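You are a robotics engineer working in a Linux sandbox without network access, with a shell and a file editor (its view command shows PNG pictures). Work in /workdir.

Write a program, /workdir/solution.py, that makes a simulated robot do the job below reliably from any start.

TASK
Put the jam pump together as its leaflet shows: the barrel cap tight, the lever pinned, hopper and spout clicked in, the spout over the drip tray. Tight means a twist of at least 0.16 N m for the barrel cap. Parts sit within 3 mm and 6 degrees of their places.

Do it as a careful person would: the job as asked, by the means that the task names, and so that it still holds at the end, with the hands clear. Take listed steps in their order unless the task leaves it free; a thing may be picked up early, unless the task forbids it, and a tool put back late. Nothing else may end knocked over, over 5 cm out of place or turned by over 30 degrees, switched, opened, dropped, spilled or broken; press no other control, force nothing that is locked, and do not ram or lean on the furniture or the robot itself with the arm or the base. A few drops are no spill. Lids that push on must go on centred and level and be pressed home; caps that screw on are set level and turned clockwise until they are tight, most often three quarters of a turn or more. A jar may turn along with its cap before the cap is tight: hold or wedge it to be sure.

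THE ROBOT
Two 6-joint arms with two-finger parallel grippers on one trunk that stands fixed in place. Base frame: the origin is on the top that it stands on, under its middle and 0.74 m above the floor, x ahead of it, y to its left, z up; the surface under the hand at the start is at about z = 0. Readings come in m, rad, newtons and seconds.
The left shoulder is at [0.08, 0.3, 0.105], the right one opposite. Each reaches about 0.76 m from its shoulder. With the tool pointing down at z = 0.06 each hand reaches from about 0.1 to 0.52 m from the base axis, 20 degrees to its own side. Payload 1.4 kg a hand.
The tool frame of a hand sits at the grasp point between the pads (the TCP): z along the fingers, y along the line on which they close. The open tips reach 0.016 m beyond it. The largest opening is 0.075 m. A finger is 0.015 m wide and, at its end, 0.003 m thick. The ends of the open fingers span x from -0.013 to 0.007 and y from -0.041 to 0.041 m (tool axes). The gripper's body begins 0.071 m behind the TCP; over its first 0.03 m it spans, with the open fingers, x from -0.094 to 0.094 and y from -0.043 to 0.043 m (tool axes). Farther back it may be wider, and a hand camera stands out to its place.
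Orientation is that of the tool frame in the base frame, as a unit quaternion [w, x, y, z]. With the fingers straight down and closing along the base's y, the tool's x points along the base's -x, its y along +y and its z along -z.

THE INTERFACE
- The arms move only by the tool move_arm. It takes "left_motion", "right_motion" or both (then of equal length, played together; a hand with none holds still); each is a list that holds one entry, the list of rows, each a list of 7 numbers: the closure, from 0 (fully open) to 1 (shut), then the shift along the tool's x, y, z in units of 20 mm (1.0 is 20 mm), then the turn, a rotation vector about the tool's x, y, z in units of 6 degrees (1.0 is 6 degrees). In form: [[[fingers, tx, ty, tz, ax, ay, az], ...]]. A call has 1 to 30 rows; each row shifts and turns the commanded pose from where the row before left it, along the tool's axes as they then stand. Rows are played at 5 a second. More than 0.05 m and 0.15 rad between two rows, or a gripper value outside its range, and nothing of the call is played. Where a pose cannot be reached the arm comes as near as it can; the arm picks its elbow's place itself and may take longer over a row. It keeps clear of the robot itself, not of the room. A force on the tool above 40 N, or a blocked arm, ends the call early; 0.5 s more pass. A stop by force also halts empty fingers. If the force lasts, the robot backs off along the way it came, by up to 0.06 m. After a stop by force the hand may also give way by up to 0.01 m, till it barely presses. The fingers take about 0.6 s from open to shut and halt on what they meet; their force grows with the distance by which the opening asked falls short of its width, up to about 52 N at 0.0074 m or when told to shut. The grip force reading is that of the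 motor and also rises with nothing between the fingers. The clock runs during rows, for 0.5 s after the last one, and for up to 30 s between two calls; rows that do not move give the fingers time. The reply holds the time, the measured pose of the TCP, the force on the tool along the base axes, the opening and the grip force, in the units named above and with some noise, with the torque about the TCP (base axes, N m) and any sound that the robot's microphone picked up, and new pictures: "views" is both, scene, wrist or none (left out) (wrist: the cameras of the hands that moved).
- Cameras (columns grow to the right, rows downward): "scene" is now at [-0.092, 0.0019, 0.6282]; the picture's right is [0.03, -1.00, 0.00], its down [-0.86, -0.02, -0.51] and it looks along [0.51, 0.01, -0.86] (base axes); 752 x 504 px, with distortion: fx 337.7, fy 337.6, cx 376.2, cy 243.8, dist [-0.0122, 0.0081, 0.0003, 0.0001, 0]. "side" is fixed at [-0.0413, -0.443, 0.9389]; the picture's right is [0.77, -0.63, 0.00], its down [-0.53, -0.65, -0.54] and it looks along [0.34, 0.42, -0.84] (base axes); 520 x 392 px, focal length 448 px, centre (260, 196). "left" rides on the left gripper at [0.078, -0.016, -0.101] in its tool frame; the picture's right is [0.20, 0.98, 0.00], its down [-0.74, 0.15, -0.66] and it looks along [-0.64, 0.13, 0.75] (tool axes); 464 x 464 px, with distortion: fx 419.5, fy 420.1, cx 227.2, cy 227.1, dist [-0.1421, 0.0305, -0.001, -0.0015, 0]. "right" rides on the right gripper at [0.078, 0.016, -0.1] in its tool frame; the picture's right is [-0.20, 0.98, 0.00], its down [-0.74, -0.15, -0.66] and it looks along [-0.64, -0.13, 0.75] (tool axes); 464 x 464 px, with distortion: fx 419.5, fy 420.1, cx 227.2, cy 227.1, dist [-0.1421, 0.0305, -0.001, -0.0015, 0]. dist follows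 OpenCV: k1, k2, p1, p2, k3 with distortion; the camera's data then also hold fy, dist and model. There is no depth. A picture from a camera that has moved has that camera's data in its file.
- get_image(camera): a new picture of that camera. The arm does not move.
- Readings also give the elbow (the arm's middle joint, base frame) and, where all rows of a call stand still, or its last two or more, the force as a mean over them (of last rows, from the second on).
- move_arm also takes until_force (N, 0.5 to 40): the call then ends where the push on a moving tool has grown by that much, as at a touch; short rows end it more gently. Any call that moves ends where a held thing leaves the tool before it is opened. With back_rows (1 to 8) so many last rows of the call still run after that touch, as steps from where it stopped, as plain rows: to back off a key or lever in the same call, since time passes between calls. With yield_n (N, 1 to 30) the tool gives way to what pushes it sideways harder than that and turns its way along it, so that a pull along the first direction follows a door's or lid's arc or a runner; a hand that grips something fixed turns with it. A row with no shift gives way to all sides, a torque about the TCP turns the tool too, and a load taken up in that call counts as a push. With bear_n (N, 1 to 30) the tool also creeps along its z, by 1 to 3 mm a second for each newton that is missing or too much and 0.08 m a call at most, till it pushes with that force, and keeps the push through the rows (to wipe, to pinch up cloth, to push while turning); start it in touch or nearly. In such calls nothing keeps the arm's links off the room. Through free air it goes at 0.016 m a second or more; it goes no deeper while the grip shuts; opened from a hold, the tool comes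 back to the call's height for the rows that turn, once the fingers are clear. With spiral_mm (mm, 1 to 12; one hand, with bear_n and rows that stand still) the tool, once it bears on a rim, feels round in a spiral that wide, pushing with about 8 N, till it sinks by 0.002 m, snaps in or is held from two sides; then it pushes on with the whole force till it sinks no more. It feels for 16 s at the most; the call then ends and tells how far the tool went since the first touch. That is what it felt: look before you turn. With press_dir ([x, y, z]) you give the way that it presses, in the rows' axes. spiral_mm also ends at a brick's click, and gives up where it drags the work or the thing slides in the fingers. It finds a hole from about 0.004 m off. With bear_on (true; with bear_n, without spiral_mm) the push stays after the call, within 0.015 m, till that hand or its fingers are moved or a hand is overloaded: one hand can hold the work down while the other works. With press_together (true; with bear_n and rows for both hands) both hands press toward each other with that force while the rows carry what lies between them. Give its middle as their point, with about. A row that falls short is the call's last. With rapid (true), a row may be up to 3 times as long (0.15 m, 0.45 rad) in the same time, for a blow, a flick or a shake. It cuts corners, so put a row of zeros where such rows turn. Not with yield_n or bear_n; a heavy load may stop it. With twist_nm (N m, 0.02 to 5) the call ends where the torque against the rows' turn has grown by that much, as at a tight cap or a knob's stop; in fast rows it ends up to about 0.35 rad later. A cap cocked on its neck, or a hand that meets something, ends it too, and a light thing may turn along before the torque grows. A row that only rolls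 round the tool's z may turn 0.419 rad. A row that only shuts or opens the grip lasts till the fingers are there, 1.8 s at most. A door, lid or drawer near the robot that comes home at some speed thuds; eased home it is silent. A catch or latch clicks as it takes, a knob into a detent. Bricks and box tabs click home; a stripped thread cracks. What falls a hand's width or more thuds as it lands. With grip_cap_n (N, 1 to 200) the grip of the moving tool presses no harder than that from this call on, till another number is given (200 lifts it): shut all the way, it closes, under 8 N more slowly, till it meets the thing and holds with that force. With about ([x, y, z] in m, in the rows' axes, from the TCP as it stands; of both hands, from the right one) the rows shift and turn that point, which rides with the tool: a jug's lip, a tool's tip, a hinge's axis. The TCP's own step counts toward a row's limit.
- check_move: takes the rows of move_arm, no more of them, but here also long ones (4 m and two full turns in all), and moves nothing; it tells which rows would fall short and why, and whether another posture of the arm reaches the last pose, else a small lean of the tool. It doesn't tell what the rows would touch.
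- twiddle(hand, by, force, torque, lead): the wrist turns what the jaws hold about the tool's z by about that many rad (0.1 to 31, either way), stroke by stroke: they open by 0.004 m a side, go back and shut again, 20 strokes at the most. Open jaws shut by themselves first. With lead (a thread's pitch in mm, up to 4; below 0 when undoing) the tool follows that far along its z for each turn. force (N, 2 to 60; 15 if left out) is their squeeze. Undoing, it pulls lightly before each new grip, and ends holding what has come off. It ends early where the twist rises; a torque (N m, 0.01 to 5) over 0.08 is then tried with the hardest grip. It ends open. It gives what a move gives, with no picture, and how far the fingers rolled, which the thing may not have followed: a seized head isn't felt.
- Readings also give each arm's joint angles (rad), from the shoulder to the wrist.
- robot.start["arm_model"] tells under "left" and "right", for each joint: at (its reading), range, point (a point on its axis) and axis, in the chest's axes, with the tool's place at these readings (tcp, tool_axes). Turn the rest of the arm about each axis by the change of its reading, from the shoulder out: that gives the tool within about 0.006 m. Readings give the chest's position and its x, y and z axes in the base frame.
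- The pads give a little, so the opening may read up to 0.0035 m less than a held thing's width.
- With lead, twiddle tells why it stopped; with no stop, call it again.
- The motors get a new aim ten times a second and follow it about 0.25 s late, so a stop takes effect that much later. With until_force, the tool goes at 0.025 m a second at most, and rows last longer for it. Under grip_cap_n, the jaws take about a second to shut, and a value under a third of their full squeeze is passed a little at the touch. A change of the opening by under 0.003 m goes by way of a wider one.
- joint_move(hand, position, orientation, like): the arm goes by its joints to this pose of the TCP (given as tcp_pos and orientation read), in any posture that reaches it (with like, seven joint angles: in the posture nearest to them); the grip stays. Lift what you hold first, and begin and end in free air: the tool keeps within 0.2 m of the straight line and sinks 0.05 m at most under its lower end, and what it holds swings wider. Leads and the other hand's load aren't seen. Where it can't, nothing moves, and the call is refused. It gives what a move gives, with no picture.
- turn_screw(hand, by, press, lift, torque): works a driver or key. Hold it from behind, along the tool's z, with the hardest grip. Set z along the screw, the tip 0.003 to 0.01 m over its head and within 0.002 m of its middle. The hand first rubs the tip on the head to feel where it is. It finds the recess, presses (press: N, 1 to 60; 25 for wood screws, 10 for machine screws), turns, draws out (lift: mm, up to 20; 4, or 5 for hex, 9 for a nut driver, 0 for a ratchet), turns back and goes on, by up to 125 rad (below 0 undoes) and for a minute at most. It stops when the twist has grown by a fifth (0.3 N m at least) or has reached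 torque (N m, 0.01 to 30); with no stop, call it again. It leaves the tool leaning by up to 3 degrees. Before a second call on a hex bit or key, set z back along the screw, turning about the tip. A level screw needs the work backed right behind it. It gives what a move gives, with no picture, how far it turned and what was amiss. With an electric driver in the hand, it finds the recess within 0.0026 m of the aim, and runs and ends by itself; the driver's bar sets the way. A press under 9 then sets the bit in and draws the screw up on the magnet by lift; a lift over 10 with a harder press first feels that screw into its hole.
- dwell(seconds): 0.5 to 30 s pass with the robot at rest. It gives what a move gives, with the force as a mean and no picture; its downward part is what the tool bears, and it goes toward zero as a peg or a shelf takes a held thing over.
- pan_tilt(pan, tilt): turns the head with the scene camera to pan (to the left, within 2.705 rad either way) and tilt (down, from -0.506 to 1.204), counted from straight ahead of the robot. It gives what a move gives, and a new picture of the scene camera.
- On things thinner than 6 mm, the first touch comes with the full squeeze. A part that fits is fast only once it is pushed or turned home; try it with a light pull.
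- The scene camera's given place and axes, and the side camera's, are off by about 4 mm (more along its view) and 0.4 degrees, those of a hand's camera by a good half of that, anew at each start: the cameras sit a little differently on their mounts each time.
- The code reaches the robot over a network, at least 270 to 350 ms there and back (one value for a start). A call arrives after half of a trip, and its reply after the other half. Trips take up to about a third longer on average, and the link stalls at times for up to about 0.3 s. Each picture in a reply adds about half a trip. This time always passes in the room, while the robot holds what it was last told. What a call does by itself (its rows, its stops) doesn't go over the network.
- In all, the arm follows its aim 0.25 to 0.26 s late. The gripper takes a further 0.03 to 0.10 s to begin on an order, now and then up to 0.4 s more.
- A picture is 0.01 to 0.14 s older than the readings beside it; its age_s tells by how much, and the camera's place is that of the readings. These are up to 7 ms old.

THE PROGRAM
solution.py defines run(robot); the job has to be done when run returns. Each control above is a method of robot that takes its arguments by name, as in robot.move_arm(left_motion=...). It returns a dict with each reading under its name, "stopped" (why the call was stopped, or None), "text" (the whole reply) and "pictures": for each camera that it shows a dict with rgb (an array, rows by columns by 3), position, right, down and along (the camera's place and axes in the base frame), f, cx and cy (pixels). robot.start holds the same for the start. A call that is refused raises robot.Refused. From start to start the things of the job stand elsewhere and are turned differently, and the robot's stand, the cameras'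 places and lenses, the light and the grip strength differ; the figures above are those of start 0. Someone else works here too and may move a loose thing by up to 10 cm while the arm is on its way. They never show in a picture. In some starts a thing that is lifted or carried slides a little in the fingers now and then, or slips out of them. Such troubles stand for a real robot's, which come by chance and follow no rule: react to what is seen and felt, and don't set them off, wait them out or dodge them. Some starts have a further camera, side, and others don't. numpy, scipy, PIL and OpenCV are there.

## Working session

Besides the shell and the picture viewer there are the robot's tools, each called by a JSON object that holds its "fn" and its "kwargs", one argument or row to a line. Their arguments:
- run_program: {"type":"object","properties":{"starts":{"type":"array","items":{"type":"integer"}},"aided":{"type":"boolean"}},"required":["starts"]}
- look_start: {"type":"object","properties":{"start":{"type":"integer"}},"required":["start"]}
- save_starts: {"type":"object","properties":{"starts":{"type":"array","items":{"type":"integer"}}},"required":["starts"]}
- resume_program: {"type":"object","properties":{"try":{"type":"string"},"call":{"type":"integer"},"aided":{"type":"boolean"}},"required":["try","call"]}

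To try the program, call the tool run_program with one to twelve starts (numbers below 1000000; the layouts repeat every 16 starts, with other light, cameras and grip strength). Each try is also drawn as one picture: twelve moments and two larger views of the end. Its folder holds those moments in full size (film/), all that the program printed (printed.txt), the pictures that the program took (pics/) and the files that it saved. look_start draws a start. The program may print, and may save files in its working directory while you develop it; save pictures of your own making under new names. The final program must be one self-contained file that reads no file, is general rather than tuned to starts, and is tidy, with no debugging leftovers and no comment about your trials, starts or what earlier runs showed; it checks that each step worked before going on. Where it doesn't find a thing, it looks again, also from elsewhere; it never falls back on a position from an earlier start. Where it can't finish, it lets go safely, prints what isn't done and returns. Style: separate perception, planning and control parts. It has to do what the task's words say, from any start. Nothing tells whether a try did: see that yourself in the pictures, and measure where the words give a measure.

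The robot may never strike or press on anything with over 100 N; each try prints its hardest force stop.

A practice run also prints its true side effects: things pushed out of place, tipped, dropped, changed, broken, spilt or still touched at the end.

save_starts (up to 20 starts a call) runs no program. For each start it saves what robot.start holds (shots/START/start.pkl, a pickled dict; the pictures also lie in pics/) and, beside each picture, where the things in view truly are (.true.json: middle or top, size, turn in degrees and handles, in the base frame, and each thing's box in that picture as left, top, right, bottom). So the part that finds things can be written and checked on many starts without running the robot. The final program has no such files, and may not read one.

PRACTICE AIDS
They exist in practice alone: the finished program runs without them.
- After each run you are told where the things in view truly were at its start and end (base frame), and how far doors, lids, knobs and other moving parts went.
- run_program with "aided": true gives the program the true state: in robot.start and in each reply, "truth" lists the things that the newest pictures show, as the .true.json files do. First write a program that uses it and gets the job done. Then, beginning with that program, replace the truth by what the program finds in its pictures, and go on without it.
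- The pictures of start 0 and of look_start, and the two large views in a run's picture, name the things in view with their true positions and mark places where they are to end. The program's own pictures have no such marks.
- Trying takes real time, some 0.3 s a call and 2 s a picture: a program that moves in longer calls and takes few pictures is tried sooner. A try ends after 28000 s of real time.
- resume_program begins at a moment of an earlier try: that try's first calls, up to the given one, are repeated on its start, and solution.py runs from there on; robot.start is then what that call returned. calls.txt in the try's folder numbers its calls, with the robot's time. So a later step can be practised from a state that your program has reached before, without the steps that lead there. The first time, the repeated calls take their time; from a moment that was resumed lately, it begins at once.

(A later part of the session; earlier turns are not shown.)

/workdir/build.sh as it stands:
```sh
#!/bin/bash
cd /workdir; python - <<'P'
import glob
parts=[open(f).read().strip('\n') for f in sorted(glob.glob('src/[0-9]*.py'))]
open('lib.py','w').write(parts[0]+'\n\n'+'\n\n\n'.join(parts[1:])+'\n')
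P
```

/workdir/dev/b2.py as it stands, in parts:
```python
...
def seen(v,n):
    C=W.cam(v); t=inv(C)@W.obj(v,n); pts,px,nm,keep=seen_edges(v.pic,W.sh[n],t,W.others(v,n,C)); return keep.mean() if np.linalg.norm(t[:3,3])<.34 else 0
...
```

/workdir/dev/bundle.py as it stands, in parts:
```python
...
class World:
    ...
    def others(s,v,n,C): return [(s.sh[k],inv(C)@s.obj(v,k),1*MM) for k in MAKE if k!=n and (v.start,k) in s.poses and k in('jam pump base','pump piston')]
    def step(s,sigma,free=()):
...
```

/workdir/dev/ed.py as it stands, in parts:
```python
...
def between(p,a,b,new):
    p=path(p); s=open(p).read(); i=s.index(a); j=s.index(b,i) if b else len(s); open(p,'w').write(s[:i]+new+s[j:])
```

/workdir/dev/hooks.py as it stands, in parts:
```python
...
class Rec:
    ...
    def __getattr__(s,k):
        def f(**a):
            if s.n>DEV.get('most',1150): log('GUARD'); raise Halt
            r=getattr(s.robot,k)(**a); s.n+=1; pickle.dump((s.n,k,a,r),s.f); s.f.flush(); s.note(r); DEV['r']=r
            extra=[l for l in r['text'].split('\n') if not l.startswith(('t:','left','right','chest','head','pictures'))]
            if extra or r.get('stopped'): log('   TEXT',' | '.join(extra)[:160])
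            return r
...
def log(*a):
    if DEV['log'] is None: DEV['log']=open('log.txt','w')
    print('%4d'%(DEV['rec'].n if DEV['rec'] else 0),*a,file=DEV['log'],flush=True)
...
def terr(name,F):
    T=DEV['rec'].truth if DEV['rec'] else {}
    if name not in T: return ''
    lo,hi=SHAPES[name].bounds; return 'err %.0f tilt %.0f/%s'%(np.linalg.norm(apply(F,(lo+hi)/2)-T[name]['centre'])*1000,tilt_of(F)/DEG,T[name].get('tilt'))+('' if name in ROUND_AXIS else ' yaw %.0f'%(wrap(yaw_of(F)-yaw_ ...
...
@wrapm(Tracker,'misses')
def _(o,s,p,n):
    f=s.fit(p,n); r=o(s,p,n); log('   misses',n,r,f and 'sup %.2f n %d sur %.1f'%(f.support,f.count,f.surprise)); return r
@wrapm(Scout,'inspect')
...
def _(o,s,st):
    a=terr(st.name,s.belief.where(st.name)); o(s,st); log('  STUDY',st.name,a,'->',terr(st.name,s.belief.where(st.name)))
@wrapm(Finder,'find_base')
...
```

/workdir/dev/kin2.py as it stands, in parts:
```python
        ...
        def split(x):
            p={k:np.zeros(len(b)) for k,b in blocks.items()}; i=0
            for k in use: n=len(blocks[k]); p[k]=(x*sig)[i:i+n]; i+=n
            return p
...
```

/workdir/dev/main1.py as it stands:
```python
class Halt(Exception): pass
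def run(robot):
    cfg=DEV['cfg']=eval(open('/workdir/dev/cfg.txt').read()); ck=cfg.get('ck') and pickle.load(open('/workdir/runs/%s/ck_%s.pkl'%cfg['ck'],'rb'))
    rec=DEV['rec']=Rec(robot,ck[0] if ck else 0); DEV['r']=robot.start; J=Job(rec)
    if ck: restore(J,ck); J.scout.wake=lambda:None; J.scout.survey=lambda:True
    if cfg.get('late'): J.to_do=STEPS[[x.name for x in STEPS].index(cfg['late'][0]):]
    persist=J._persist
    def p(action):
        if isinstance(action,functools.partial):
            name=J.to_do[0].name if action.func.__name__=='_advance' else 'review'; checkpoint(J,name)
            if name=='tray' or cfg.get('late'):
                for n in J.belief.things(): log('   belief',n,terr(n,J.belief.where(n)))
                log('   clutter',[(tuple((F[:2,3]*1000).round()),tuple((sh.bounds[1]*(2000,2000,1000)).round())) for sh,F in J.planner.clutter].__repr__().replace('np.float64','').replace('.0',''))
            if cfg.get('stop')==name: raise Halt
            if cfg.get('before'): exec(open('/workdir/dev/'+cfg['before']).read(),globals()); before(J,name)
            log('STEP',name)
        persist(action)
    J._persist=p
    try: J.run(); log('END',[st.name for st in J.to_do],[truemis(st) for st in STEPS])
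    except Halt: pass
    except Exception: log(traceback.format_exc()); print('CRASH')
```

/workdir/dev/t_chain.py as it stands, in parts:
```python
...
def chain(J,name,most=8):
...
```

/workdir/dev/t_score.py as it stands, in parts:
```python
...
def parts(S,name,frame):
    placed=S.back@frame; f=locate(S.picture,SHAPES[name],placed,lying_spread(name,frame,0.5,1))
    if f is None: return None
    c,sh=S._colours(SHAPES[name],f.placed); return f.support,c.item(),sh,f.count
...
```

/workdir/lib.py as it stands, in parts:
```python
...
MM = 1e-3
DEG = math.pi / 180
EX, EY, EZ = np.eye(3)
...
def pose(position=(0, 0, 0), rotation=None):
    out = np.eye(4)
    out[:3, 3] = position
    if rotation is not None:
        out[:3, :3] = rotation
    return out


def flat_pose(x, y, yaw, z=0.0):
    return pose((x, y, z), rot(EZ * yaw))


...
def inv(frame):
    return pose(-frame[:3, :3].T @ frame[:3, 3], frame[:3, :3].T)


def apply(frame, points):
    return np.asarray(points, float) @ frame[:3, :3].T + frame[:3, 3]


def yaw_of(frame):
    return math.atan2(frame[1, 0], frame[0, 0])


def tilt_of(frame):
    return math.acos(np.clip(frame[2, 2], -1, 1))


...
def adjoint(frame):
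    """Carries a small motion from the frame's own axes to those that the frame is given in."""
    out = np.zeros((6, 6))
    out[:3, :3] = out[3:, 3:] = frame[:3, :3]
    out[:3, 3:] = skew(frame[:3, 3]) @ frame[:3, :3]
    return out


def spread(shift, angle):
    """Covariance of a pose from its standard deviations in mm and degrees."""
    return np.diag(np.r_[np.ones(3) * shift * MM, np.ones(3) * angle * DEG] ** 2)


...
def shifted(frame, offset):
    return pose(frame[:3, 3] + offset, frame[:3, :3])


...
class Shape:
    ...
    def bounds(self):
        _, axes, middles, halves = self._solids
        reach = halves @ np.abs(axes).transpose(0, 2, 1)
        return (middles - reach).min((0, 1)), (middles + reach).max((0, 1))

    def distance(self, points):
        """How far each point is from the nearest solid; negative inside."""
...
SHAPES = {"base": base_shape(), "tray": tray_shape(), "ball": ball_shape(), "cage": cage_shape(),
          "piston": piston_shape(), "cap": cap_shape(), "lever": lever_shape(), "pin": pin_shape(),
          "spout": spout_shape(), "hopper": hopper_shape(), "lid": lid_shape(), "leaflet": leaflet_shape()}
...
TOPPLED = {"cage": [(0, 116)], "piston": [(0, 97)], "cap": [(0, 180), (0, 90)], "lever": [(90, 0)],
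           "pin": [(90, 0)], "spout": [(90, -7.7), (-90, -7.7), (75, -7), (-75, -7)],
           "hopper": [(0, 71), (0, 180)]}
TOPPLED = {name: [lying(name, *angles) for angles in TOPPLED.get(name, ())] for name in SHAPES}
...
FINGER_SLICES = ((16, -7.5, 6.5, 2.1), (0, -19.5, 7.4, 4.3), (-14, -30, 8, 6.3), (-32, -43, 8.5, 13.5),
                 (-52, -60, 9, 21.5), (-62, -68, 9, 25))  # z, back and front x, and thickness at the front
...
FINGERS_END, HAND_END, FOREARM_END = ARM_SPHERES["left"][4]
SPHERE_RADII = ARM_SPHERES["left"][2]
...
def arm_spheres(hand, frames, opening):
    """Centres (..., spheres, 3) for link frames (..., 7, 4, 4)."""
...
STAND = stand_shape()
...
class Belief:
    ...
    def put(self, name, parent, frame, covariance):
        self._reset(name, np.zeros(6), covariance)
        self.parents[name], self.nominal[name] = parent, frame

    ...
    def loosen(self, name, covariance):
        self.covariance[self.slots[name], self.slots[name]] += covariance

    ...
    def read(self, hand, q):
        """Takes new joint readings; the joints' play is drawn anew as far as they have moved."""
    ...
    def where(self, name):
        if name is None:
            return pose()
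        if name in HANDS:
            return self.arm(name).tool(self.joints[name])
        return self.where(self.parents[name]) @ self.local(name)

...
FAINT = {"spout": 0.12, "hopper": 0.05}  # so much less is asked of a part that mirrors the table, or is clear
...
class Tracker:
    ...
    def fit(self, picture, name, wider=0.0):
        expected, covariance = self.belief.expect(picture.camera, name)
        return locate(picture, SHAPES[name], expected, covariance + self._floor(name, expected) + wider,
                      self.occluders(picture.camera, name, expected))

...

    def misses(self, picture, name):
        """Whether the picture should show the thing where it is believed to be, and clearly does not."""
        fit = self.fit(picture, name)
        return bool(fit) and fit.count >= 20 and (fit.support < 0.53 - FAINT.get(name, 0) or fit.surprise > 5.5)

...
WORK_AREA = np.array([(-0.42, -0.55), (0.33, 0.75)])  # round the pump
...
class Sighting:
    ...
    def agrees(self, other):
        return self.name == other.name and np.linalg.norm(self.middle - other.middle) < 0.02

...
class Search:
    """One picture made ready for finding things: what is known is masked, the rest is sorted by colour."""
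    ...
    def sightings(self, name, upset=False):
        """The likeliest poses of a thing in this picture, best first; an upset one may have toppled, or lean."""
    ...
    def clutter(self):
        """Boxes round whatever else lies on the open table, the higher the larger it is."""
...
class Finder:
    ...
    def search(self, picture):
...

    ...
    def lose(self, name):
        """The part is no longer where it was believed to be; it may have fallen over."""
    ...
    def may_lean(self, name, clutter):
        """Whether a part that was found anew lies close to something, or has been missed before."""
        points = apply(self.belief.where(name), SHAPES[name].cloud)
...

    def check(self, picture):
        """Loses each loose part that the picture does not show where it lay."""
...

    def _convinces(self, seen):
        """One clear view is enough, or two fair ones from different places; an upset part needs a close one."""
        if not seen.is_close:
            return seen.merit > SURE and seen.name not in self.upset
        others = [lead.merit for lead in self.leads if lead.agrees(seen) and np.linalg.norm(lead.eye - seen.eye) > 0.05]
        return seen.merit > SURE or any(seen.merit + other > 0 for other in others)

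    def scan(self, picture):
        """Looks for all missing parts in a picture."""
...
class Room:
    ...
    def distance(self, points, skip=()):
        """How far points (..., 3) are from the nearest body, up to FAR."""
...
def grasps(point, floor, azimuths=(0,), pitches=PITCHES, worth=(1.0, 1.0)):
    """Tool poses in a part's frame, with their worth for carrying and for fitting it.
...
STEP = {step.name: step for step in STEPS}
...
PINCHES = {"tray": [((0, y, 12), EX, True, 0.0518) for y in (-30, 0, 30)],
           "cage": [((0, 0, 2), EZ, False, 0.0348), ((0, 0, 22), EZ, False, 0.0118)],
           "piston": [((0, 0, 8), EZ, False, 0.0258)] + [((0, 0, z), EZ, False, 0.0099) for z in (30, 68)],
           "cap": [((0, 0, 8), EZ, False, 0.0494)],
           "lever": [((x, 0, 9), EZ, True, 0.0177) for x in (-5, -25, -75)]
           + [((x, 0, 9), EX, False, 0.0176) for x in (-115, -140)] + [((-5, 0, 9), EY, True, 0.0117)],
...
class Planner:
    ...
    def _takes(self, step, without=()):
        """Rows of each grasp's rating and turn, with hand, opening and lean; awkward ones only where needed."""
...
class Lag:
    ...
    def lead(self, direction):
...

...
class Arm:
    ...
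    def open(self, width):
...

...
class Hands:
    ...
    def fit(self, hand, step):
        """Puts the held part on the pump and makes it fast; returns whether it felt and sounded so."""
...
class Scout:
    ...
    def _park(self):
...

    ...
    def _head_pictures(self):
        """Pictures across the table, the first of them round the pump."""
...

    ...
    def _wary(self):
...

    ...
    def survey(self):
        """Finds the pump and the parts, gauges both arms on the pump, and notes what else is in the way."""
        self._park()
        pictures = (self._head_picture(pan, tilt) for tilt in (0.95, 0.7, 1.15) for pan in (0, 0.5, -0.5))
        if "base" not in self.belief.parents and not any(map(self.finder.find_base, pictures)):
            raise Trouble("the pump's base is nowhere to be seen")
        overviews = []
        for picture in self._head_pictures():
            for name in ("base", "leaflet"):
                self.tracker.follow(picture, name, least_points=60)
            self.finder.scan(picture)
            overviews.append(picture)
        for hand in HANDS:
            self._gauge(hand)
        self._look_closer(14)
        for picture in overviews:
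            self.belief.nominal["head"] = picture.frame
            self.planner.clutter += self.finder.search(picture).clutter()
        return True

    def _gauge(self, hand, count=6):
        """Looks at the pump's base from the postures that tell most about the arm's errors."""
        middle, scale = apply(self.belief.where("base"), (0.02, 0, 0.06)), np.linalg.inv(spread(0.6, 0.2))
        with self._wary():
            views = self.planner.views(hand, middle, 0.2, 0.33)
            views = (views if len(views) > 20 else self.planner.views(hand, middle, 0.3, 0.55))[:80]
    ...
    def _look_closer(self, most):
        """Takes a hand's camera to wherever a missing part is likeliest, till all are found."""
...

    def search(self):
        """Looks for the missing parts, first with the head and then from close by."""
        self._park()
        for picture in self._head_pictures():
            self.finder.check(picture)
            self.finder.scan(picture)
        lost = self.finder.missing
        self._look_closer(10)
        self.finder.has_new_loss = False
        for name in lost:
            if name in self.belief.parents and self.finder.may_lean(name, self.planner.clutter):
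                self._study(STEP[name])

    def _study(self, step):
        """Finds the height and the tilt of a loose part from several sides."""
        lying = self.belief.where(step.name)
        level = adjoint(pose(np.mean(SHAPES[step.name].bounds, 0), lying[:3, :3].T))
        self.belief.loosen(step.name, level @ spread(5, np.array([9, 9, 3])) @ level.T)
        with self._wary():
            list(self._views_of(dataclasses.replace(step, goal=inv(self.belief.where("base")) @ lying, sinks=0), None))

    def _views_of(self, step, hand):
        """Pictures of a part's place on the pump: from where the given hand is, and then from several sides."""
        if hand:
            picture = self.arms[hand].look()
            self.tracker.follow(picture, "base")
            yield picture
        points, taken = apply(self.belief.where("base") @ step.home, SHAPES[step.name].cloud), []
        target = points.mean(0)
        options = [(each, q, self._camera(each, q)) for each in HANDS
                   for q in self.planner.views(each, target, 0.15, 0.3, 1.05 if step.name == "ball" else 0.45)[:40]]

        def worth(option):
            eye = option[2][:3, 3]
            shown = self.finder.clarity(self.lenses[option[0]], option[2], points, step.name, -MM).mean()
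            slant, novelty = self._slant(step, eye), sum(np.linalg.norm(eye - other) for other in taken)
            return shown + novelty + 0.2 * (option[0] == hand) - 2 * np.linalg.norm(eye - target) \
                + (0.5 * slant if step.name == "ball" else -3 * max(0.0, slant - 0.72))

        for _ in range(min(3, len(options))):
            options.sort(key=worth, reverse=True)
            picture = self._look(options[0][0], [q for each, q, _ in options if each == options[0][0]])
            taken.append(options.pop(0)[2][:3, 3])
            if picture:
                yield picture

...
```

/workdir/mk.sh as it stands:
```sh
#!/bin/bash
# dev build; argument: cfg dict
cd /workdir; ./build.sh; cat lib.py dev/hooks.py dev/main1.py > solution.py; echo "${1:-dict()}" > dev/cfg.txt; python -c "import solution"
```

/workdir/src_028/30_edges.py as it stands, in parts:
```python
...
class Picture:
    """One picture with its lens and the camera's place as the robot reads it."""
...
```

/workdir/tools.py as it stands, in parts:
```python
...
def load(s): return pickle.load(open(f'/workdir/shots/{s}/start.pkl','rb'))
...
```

```bash
cd /workdir && cat > tmp/e.py <<'E'
from dev.ed import *
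between('42_steps','           "spout": [((0, 0, 4)','           "hopper": [((0, 0, z)','''           "spout": [((0, 0, z), EZ, False, width) for z, width in ((0, 0.0141), (4, 0.0141), (15, 0.022), (24, 0.022))]
           + [((-40, 0, 32), EX, False, 0.0069), ((0, 0, 20), EZ, True, 0.0396)],
''')
between('42_steps','def pinch_steps','        point, axis = apply','''def pinch_fits(name, tool, width, opening):
    """Whether the open fingers pass round a part, and the closing pads meet it only where it has that width."""
    fingers = arm_spheres("left", np.tile(np.eye(4), (7, 1, 1)), opening)[:FINGERS_END]
    depths, backs, fronts, _ = np.transpose(FINGER_SLICES[3::-1])
    pads = [(x * MM, sign * (width / 2 + 0.002), z * MM) for sign in (-1, 1) for z in range(-32, 17, 3)
            for x in np.linspace(np.interp(z, depths, backs) - 2, np.interp(z, depths, fronts) + 2, 12)]
    return (SHAPES[name].distance(apply(tool, fingers)) - SPHERE_RADII[:FINGERS_END]).min() > 0.003 \\
        and SHAPES[name].distance(apply(tool, np.array(pads))).min() > 0


def pinch_steps(step, lying):
    """For each place at which the part can be pinched from above, the step with such grasps."""
    for own_point, own_axis, along, width in PINCHES.get(step.name, ()):
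''')
between('42_steps','        fingers = arm_spheres("left", np.tile(np.eye(4), (7, 1, 1)), pinch.wide)','        if pinch.grasps and','''        pinch.grasps = [(tool, (1, 1)) for tool in tools if pinch_fits(step.name, tool, width, pinch.wide)]
''')
E
./py tmp/e.py && ./build.sh && cat > dev/t_pads.py <<'E'
import lib, solution_028 as old, numpy as np
from lib import *
for name in PINCHES:
    for rest in TOPPLED[name]+[pose()]:
        F=flat_pose(.3,.1,.3)@rest
        print(name,'%.0f'%(tilt_of(rest)/DEG),'old',[(round(p.width*1e3),len(p.grasps)) for p in old.pinch_steps(old.STEP[name],F)],'new',[(round(p.width*1e3),len(p.grasps)) for p in pinch_steps(STEP[name],F)])
E
./py -m dev.t_pads
cat > dev/t_156.py <<'E'
from dev.t_chain import *
def lay(J,mid,head,stem):
    best=[]
    for rest in TOPPLED['spout'][:2]:
        for yaw in np.arange(0,360,1)*DEG:
            F=flat_pose(0,0,yaw)@rest; n=-F[:2,0]; s=-F[:2,2]
            best.append((n@(math.cos(head*DEG),math.sin(head*DEG))+.3*np.sign(s@(math.cos(stem*DEG),math.sin(stem*DEG))),F))
    F=max(best,key=lambda r:r[0])[1]; return shifted(F,(np.r_[mid,0]-apply(F,(-.0255,0,.0205)))*(1,1,0))
for run in ('020_start76','021_start92','022_start108'):
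  for d in ((0,0),(.002,.002),(-.002,-.002)):
    J=job(run,'spout'); off=centre_off=apply(J.belief.where('base'),np.mean(SHAPES['base'].bounds,0))[:2]-(.383,.041)
    F=lay(J,np.array((.254,.462))+off+d,5,90); J.belief.put('spout',None,F,spread(1,1))
    if d==(0,0): print(run,off*1000,[((G[:2,3]*1000).round(),(sh.bounds[1]*(2000,2000,1000)).round(),round(yaw_of(G)/DEG)) for sh,G in J.planner.clutter if np.linalg.norm(G[:2,3]-F[:2,3])<.12])
    print('   ',[(round(p.width*1e3),'%.2f'%J.planner._takes(p)[0][0].max()) for p in pinch_steps(STEP['spout'],F)],chain(J,'spout'))
E
./py -m dev.t_156
```

```text
tray 0 old [(52, 14), (52, 14), (52, 14)] new [(52, 14), (52, 14), (52, 14)]
cage 116 old [(35, 14), (12, 5)] new [(35, 14), (12, 2)]
cage 0 old [(35, 84), (12, 84)] new [(35, 84), (12, 84)]
piston 97 old [(26, 14), (10, 11), (10, 14)] new [(26, 14), (10, 6), (10, 14)]
piston 0 old [(26, 84), (10, 84), (10, 84)] new [(26, 84), (10, 84), (10, 84)]
cap 180 old [(49, 84)] new [(49, 84)]
cap 90 old [(49, 14)] new [(49, 14)]
cap 0 old [(49, 84)] new [(49, 84)]
lever 90 old [(18, 14), (18, 14), (18, 14), (18, 14), (18, 14)] new [(18, 14), (18, 14), (18, 14), (18, 14), (18, 14)]
lever 0 old [(18, 14), (18, 14), (12, 14)] new [(18, 14), (18, 14), (12, 14)]
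pin 90 old [(8, 84), (20, 84)] new [(8, 84), (20, 84)]
pin 0 old [(8, 14), (20, 14)] new [(8, 12), (20, 14)]
spout 90 old [(14, 13), (7, 13)] new [(14, 7), (14, 1), (22, 8), (7, 13), (40, 14)]
spout 90 old [(14, 13), (7, 13)] new [(14, 7), (14, 1), (22, 8), (7, 13), (40, 14)]
spout 75 old [(14, 12), (7, 13)] new [(14, 6), (14, 1), (22, 5), (7, 12), (40, 14)]
spout 75 old [(14, 12), (7, 13)] new [(14, 6), (14, 1), (22, 5), (7, 12), (40, 14)]
spout 0 old [(14, 34), (7, 41), (22, 44)] new [(22, 27), (22, 29), (7, 39)]
hopper 71 old [(54, 21), (54, 12)] new [(54, 6), (54, 3)]
hopper 180 old [(54, 84)] new [(54, 84)]
hopper 0 old [] new []
020_start76 [0.2 0. ] [(array([265., 503.]), array([63., 59., 24.]), 0)]
    [(14, '-1.09'), (14, '-1.26'), (22, '-0.44'), (7, '0.83'), (40, '-0.33')] (True, ['0.30l/pinch', '0.31r/meet', '0.33r/rest', '0.61l/rest', '0.52r'])
    [(14, '-1.10'), (14, '-1.27'), (22, '-0.62'), (7, '0.82'), (40, '-0.53')] (True, ['0.30l/pinch', '0.31r/meet', '0.33r/rest', '0.61l/rest', '0.52r'])
    [(14, '-1.08'), (14, '-1.26'), (22, '-0.13'), (7, '1.22'), (40, '-0.17')] (True, ['0.30l/pinch', '0.31r/meet', '0.33r/rest', '0.61l/rest', '0.52r'])
021_start92 [1.3 2.6] [(array([266., 505.]), array([69., 64., 25.]), 89)]
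    [(14, '-1.27'), (14, '-1.26'), (22, '-1.09'), (7, '0.34'), (40, '-0.45')] (True, ['0.33l/pinch', '0.33r/meet', '0.36r/rest', '0.65l/rest', '0.56r'])
    [(14, '-1.27'), (14, '-1.26'), (22, '-1.23'), (7, '0.08'), (40, '-0.65')] (True, ['0.08l/pinch', '0.33r/meet', '0.36r/rest', '0.65l/rest', '0.56r'])
    [(14, '-1.22'), (14, '-1.27'), (22, '-0.88'), (7, '0.61'), (40, '-0.18')] (True, ['0.33l/pinch', '0.33r/meet', '0.36r/rest', '0.65l/rest', '0.56r'])
022_start108 [ 0.2 -0.7] [(array([266., 503.]), array([62., 65., 25.]), 90)]
    [(14, '-1.13'), (14, '-1.26'), (22, '-0.60'), (7, '0.92'), (40, '-0.33')] (True, ['0.32l/pinch', '0.32r/meet', '0.36r/rest', '0.66l/rest', '0.56r'])
    [(14, '-1.23'), (14, '-1.27'), (22, '-0.80'), (7, '0.71'), (40, '-0.65')] (True, ['0.33l/pinch', '0.35r/meet', '0.63r'])
    [(14, '-1.10'), (14, '-1.26'), (22, '-0.33'), (7, '0.96'), (40, '-0.17')] (True, ['0.32l/pinch', '0.33r/meet', '0.36r/rest', '0.66l/rest', '0.56r'])
```

```bash
cd /workdir && sed -n 1,110p src/40_room.py
```

```text
# ======================================================================================
# Planning, part 1: clearances and paths
# ======================================================================================

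FAR = 0.095
TRAVEL_CLEARANCE = np.array([0.022, 0.028, 0.02])  # fingers and load, rest of the arm, the robot itself
PARKED = np.array([0.0, -0.5, 1.3, 1.05, 0.0, 0.0])


def surroundings_shape():
    """What bounds the bench, in the leaflet's frame: the wall behind it and the next bench's board."""
    s = Shape()
    s.box(186, 400, -1500, 1500, 0, 1500)
    add_board(s, 400, 1400)
    return s


def side_wall_shape():
    """The limit of the bench to the right of the pump."""
    s = Shape()
    s.box(-1000, 1000, -900, -585, 0, 1500)
    return s


SURROUNDINGS, SIDE_WALL = surroundings_shape(), side_wall_shape()


def upper_arm_shape(frames):
    s = Shape()
    shoulder, elbow, wrist, hand = (frames[k, :3, 3] / MM for k in (1, 2, 3, 5))
    for a, b, radius in ((shoulder * (1, 1, 0), shoulder + 50 * EZ, 60), (shoulder, elbow, 55), (elbow, wrist, 75),
                         (wrist, hand, 90)):
        s.cylinder(a - 25 * unit(b - a), b + 25 * unit(b - a), radius)
    return s


class Room:
    """A snapshot of everything that one arm has to keep clear of; in the doubts there may be a missing part."""

    def __init__(self, belief, hand, clutter, doubts, other_posture=None):
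        self.hand, self.model, self.doubts, self.bodies = hand, belief.arm(hand), doubts, {}
        other = belief.arm(OTHER[hand]).frames(belief.joints[OTHER[hand]] if other_posture is None else other_posture)
        self.add("other arm", upper_arm_shape(other), pose())
        self.add("other hand", gripper_shape(belief.openings[OTHER[hand]]), other[6])
        self.add("stand", STAND, pose())
        for name in belief.things():
            if belief.parents[name] != hand:
                self.add(name, SHAPES[name], belief.where(name))
        if "leaflet" in self.bodies:
            self.add("surroundings", SURROUNDINGS, belief.where("leaflet"))
        if "base" in self.bodies:
            self.add("side wall", SIDE_WALL, pose(belief.where("base")[:3, 3]))
        for k, (shape, frame) in enumerate(clutter):
            self.add(k, shape, frame)

    def add(self, name, shape, frame):
        corners = apply(frame, list(itertools.product(*np.transpose(shape.bounds))))
        self.bodies[name] = shape, inv(frame), corners.min(0) - FAR, corners.max(0) + FAR

    def distance(self, points, skip=()):
        """How far points (..., 3) are from the nearest body, up to FAR."""
        flat = points.reshape(-1, 3)
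        out, (x, y, z) = np.full(len(flat), FAR), np.ascontiguousarray(flat.T)
        for name, (shape, back, low, high) in self.bodies.items():
            near = np.flatnonzero((z < high[2]) & (y > low[1]) & (y < high[1]) & (x > low[0]) & (x < high[0]))
            if len(near) and name not in skip:
                out[near] = np.minimum(out[near], shape.distance(apply(back, flat[near])))
        return out.reshape(points.shape[:-1])

    def own_clearance(self, q, opening):
        """The gap between the hand and the robot's own body, as the robot reckons it."""
        frames = link_frames(self.hand, q)
        centres = arm_spheres(self.hand, frames, opening)
        hand, lower = centres[:, OUTER_SPHERES], centres[:, FOREARM_END:]
        gaps = np.linalg.norm(hand[:, :, None] - lower[:, None], axis=-1) - SPHERE_RADII[FOREARM_END:]
        to_stand = STAND.distance(centres[:, FINGERS_END:FOREARM_END].reshape(-1, 3)).reshape(len(q), -1)
        swing = np.c_[np.cos(q[:, 0]), np.sin(SIDE[self.hand] * q[:, 0])]
        wrist_out = ((frames[:, 5, :2, 3] - arm_root(self.hand)[:2]) * swing).sum(1)
        return np.min([(gaps.min(2) - SPHERE_RADII[OUTER_SPHERES]).min(1), wrist_out - 0.025,
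                       (to_stand - SPHERE_RADII[FINGERS_END:FOREARM_END]).min(1)], 0)

    def clearances(self, q, opening, load=None, skip=(), low=False):
        """For each posture the gaps left to the fingers and their load, to the rest of the arm, and to the robot.

        load holds points in the tool frame. With low, the fingers may come down to the table and touch what is
        named in skip.
        """
        frames = self.model.frames(q)
        centres = arm_spheres(self.hand, frames, opening)
        tips, radii = centres[:, :FINGERS_END], SPHERE_RADII[:FINGERS_END]
        if load is not None:
            carried = load @ frames[:, 6, :3, :3].swapaxes(1, 2) + frames[:, 6, None, :3, 3]
            tips, radii = np.concatenate([tips, carried], 1), np.r_[radii, np.zeros(len(load))]
        fingers = np.minimum(self.distance(tips, skip), FAR if low else tips[..., 2])
        rest = centres[:, FINGERS_END:-3]
        rest = np.minimum(self.distance(rest, ("stand",)), rest[..., 2]) - SPHERE_RADII[FINGERS_END:-3]
        return np.c_[(fingers - radii).min(1), rest.min(1), self.own_clearance(q, opening)]

    def doubt_gaps(self, q, opening):
        """For each posture the gap left to each of the doubts."""
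        gaps = np.zeros((len(q), len(self.doubts)))
        for k, (shape, frame) in enumerate(self.doubts):
            centres = apply(inv(frame), arm_spheres(self.hand, self.model.frames(q), opening)[:, :FOREARM_END])
            distances = shape.distance(centres.reshape(-1, 3)).reshape(len(q), -1)
            gaps[:, k] = (distances - SPHERE_RADII[:FOREARM_END]).min(1)
        return gaps


def sweep(hand, a, b, step):
    """Postures from a to b, such that no part of the hand moves much more than step between two of them."""
```

```bash
cd /workdir && ls runs/028_start156/pics | grep scene.png | head -8 | tr '\n' ' '; sed -n 1,40p src/30_edges.py | grep -n "class Picture" -A22; cat > dev/t_156b.py <<'E'
from dev.t_chain import *
import json
from PIL import Image
def pic(n,cam):
    d=json.load(open(f'runs/028_start156/pics/{n:03d}_{cam}.json')); d['rgb']=np.array(Image.open(f'runs/028_start156/pics/{n:03d}_{cam}.png').convert('RGB'))
    return Picture(d,cam+' camera')
area=np.array((.383,.041))+WORK_AREA
for f in sorted(glob.glob('runs/028_start156/pics/*_scene.png'))[1:6]:
    n=int(f.split('/')[-1][:3]); p=pic(n,'scene'); s=Search(p,p.frame,area,[(STAND,pose())])
    print(n,[((G[:2,3]*1000).round(),(sh.bounds[1]*(2000,2000,1000)).round(),round(yaw_of(G)/DEG)) for sh,G in s.clutter() if np.linalg.norm(G[:2,3]-(.26,.48))<.1])
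for n,cam in ((619,'scene'),(634,'scene'),(594,'left'),(610,'left'),(625,'left'),(629,'left')):
    p=pic(n,cam); s=Search(p,p.frame,np.array([(.15,.35),(.4,.6)]),[(STAND,pose())])
    r=s.sightings('spout',True)[:1]
    print(n,[('%.2f'%x.score,(apply(x.frame,(-.0255,0,.0205))*1000).round(),'head %.0f'%(math.atan2(*-x.frame[1::-1,0])/DEG),'tilt %.0f'%(tilt_of(x.frame)/DEG)) for x in r],[((G[:2,3]*1000).round(),(sh.bounds[1]*(2000,2000,1000)).round(),round(yaw_of(G)/DEG)) for sh,G in s.clutter() if np.linalg.norm(G[:2,3]-(.26,.48))<.06])
E
./py -m dev.t_156b
```

```text
000_scene.png 009_scene.png 010_scene.png 011_scene.png 012_scene.png 066_scene.png 126_scene.png 160_scene.png 8:class Picture:
9-    """One picture with its lens and the camera's place as the robot reads it."""
10-
11-    def __init__(self, data, camera=None):
12-        self.camera = camera
13-        self.rgb = np.asarray(data["rgb"])[..., :3]
14-        self.height, self.width = self.rgb.shape[:2]
15-        self.focal = np.array([data["f"], data.get("fy", data["f"])])
16-        self.centre = np.array([data["cx"], data["cy"]])
17-        self.dist = np.array(data.get("dist", np.zeros(5)), float)
18-        axes = np.array([data["right"], data["down"], data["along"]]).T
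19-        self.frame = pose(data["position"], Rotation.from_matrix(axes).as_matrix())
20-        self.blocked = np.zeros(self.rgb.shape[:2], bool)
21-        self.tone = cv2.GaussianBlur(np.log(self.rgb.astype(np.float32) + 22), (0, 0), 0.7)
22-        self._edge_maps = None
23-
24-    def project(self, points):
25-        """Pixels of points that are given in the camera's axes."""
26-        depth = np.maximum(points[..., 2], 1e-3)
27-        x, y = np.clip(points[..., 0] / depth, -1.5, 1.5), np.clip(points[..., 1] / depth, -1.5, 1.5)
28-        k1, k2, p1, p2, _ = self.dist
29-        r2 = x * x + y * y
30-        gain = 1 + r2 * (k1 + k2 * r2)
9 [(array([265., 499.]), array([69., 63., 25.]), 90), (array([280., 388.]), array([23., 21., 12.]), 61)]
10 [(array([266., 499.]), array([69., 64., 26.]), 89), (array([281., 388.]), array([22., 22., 12.]), 65)]
11 [(array([267., 496.]), array([64., 68., 26.]), 1), (array([283., 384.]), array([20., 23., 12.]), 72)]
12 [(array([284., 391.]), array([22., 22., 12.]), 60), (array([267., 500.]), array([70., 66., 26.]), 89)]
66 [(array([266., 499.]), array([70., 65., 26.]), 90), (array([281., 388.]), array([24., 17., 12.]), 20)]
619 [('1.18', array([254., 460.,   5.]), 'head 29', 'tilt 95')] [(array([269., 508.]), array([64., 62., 25.]), 15), (array([243., 457.]), array([24., 37., 12.]), 42)]
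634 [('1.24', array([254., 460.,   5.]), 'head 31', 'tilt 95')] [(array([269., 509.]), array([65., 61., 24.]), 12), (array([245., 456.]), array([20., 32., 12.]), 42)]
594 [('1.08', array([254., 461.,   5.]), 'head 31', 'tilt 90')] [(array([266., 509.]), array([66., 66., 26.]), 14)]
610 [('1.28', array([252., 464.,   6.]), 'head 33', 'tilt 89')] [(array([265., 511.]), array([65., 76., 26.]), 14)]
625 [('1.27', array([252., 465.,   5.]), 'head 33', 'tilt 90')] [(array([265., 512.]), array([66., 73., 26.]), 14)]
629 [('1.28', array([250., 462.,   4.]), 'head 33', 'tilt 90')] [(array([245., 480.]), array([20., 19., 12.]), 14)]
```

```bash
cd /workdir && cat > tmp/e.py <<'E'
from dev.ed import *
sub('60_job','''        self._look_closer(14)
        for picture in overviews:
            self.belief.nominal["head"] = picture.frame
            self.planner.clutter += self.finder.search(picture).clutter()
        return True
''','''        self._look_closer(14)
        self._note_clutter(overviews)
        return True

    def _note_clutter(self, overviews):
        """Outlines anew whatever the head's pictures show on the table besides the parts."""
        self.planner.clutter = []
        for picture in overviews:
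            self.belief.nominal["head"] = picture.frame
            self.planner.clutter += self.finder.search(picture).clutter()
''')
between('60_job','    def search(self):','    def _views_of','''    def search(self):
        """Looks for the missing parts, first with the head and then from close by; they may have shifted others."""
        self._park()
        overviews = []
        for picture in self._head_pictures():
            self.finder.check(picture)
            self.finder.scan(picture)
            overviews.append(picture)
        lost = self.finder.missing
        self._look_closer(10)
        self.finder.has_new_loss = False
        for name in lost:
            if name in self.belief.parents and self.finder.may_lean(name, self.planner.clutter):
                self._study(STEP[name])
        self._note_clutter(overviews)

    def _study(self, step):
        """Finds the height and the tilt of a loose part from several sides, or loses it if none of them shows it."""
        lying = self.belief.where(step.name)
        level = adjoint(pose(np.mean(SHAPES[step.name].bounds, 0), lying[:3, :3].T))
        self.belief.loosen(step.name, level @ spread(5, np.array([9, 9, 3])) @ level.T)
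        with self._wary():
            there = dataclasses.replace(step, goal=inv(self.belief.where("base")) @ lying, sinks=0)
            misses = [self.tracker.misses(picture, step.name, 0.62) for picture in self._views_of(there, None)]
        if misses and all(misses):
            self.finder.lose(step.name)

''')
sub('34_tracking','def misses(self, picture, name):','def misses(self, picture, name, least_support=0.53):')
sub('34_tracking','''        return bool(fit) and fit.count >= 20 and (fit.support < 0.53 - FAINT.get(name, 0) or fit.surprise > 5.5)''',
'''        is_poor = fit and (fit.support < least_support - FAINT.get(name, 0) or fit.surprise > 5.5)
        return bool(is_poor) and fit.count >= 20''')
sub('36_finding','''        others = [lead.merit for lead in self.leads if lead.agrees(seen) and np.linalg.norm(lead.eye - seen.eye) > 0.05]
''','''        others = [lead.merit for lead in self.leads if lead.agrees(seen) and np.linalg.norm(lead.eye - seen.eye) > 0.05
                  and (lead.is_close or seen.merit > 0 or seen.name not in self.upset)]
''')
sub('dev/hooks.py','''def _(o,s,p,n):
    f=s.fit(p,n); r=o(s,p,n);''','''def _(o,s,p,n,*a):
    f=s.fit(p,n); r=o(s,p,n,*a);''')
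sub('dev/hooks.py',"DEV.get('most',1150)","DEV.get('cfg',{}).get('most',1150)")
sub('dev/hooks.py',"""a=terr(st.name,s.belief.where(st.name)); o(s,st); log('  STUDY',st.name,a,'->',terr(st.name,s.belief.where(st.name)))""","""a=terr(st.name,s.belief.where(st.name)); o(s,st); log('  STUDY',st.name,a,'->',st.name in s.belief.parents and terr(st.name,s.belief.where(st.name)))""")
sub('dev/hooks.py',"""if not l.startswith(('t:',""","""if not l.startswith(('stops so far','t:',""")
E
./py tmp/e.py && ./build.sh && cat > dev/t_156.py <<'E'
from dev.t_chain import *
import json
from PIL import Image
def pic(n,cam):
    d=json.load(open(f'runs/028_start156/pics/{n:03d}_{cam}.json')); d['rgb']=np.array(Image.open(f'runs/028_start156/pics/{n:03d}_{cam}.png').convert('RGB'))
    return Picture(d,cam+' camera')
def lay(mid,head,stem):
    best=[]
    for rest in TOPPLED['spout'][:2]:
        for yaw in np.arange(0,360,1)*DEG:
            F=flat_pose(0,0,yaw)@rest; n=-F[:2,0]; s=-F[:2,2]
            best.append((n@(math.cos(head*DEG),math.sin(head*DEG))+.3*np.sign(s@(math.cos(stem*DEG),math.sin(stem*DEG))),F))
    F=max(best,key=lambda r:r[0])[1]; return shifted(F,(np.r_[mid,0]-apply(F,(-.0255,0,.0205)))*(1,1,0))
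area=np.array((.383,.041))+WORK_AREA
for run in ('020_start76','022_start108'):
  for d in ((0,0),(.002,.002),(-.002,-.002),(-.002,.004)):
    J=job(run,'spout'); F=lay(np.array((.254,.461))+d,32,120); J.belief.put('spout',None,F,spread(1,1))
    stale=max(J.planner._takes(p)[0][0].max() for p in pinch_steps(STEP['spout'],F))
    J.planner.clutter=[c for c in J.planner.clutter if np.linalg.norm(c[1][:2,3]-(.26,.49))>.04]
    for n in (633,634,635):
        p=pic(n,'scene'); new=[c for c in Search(p,p.frame,area,[(STAND,pose()),(SHAPES['spout'],F)]).clutter() if np.linalg.norm(c[1][:2,3]-(.26,.49))<.05]
        J.planner.clutter+=new
        if d==(0,0): print(n,[((G[:2,3]*1000).round(),(sh.bounds[1]*(2000,2000,1000)).round(),round(yaw_of(G)/DEG)) for sh,G in new])
    print('   stale %.2f'%stale,[(round(p.width*1e3),'%.2f'%J.planner._takes(p)[0][0].max()) for p in pinch_steps(STEP['spout'],F)],chain(J,'spout'))
E
./py -m dev.t_156
```

```text
633 [(array([268., 512.]), array([65., 61., 24.]), 15)]
634 [(array([269., 508.]), array([65., 61., 24.]), 12)]
635 [(array([270., 510.]), array([67., 70., 27.]), 14)]
   stale 0.51 [(14, '0.74'), (14, '0.64'), (22, '0.27'), (7, '0.31'), (40, '1.47')] (True, ['0.74l/pinch', '1.16r/meet', '1.23r'])
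   stale 0.47 [(14, '0.36'), (14, '0.31'), (22, '-0.04'), (7, '0.13'), (40, '1.16')] (True, ['0.36l/pinch', '1.14r/meet', '1.23r'])
   stale 0.60 [(14, '1.04'), (14, '0.82'), (22, '0.60'), (7, '0.51'), (40, '1.47')] (True, ['1.04l/pinch', '1.16r/meet', '1.23r'])
   stale 0.66 [(14, '0.84'), (14, '0.63'), (22, '0.24'), (7, '0.02'), (40, '1.47')] (True, ['0.84l/pinch', '1.16r/meet', '1.23r'])
633 [(array([268., 512.]), array([65., 61., 24.]), 15)]
634 [(array([269., 508.]), array([65., 61., 24.]), 12)]
635 [(array([270., 510.]), array([67., 70., 27.]), 14)]
   stale 0.46 [(14, '0.73'), (14, '0.64'), (22, '0.27'), (7, '0.31'), (40, '1.47')] (True, ['0.73l/pinch', '1.17r/meet', '1.24r'])
   stale 0.47 [(14, '0.36'), (14, '0.31'), (22, '-0.05'), (7, '0.13'), (40, '1.16')] (True, ['0.36l/pinch', '1.16r/meet', '1.24r'])
   stale 0.45 [(14, '1.04'), (14, '0.82'), (22, '0.60'), (7, '0.51'), (40, '1.47')] (True, ['1.04l/pinch', '1.17r/meet', '1.24r'])
   stale 0.65 [(14, '0.84'), (14, '0.63'), (22, '0.24'), (7, '0.02'), (40, '1.47')] (True, ['0.84l/pinch', '1.17r/meet', '1.24r'])
```

```bash
cd /workdir && (V=1 timeout 170 ./py -m dev.t_chain spout 10 > tmp/c1.txt 2>&1 &) ; V=1 timeout 170 ./py -m dev.t_chain hopper 8 > tmp/c2.txt 2>&1; sleep 5; cat tmp/c1.txt tmp/c2.txt | cut -c1-170
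```

```text
spout tilt 90 ok 10/10 stuck at first 0 moves 3.2 36s
    0 t66 at [344. 167.] base [-15. 147.] yaw 6 False
hopper tilt 71 ok 7/8 stuck at first 1 moves 1.0 9s
hopper tilt 180 ok 8/8 stuck at first 0 moves 3.2 39s
hopper tilt 0 ok 8/8 stuck at first 0 moves 1.0 2s
```

```bash
cd /workdir && ./py - <<'E'
s=open('dev/main1.py').read()
s=s.replace("    persist=J._persist\n","    if cfg.get('only'): J.to_do=[STEP[n] for n in cfg['only']]\n    persist=J._persist\n")
open('dev/main1.py','w').write(s)
E
sleep 75; cat tmp/c1.txt | cut -c1-170; awk 'length>120' src/*.py
```

```text
spout tilt 90 ok 10/10 stuck at first 0 moves 3.2 36s
spout tilt 90 ok 10/10 stuck at first 0 moves 3.1 35s
spout tilt 75 ok 10/10 stuck at first 0 moves 3.8 34s
```

```bash
cd /workdir && rm -rf src_030 && cp -r src src_030
./mk.sh "dict(only=['spout'], stop='review', most=290, drops={s:['spout'] for s in range(90,130)})"
```

```text
(no output)
```

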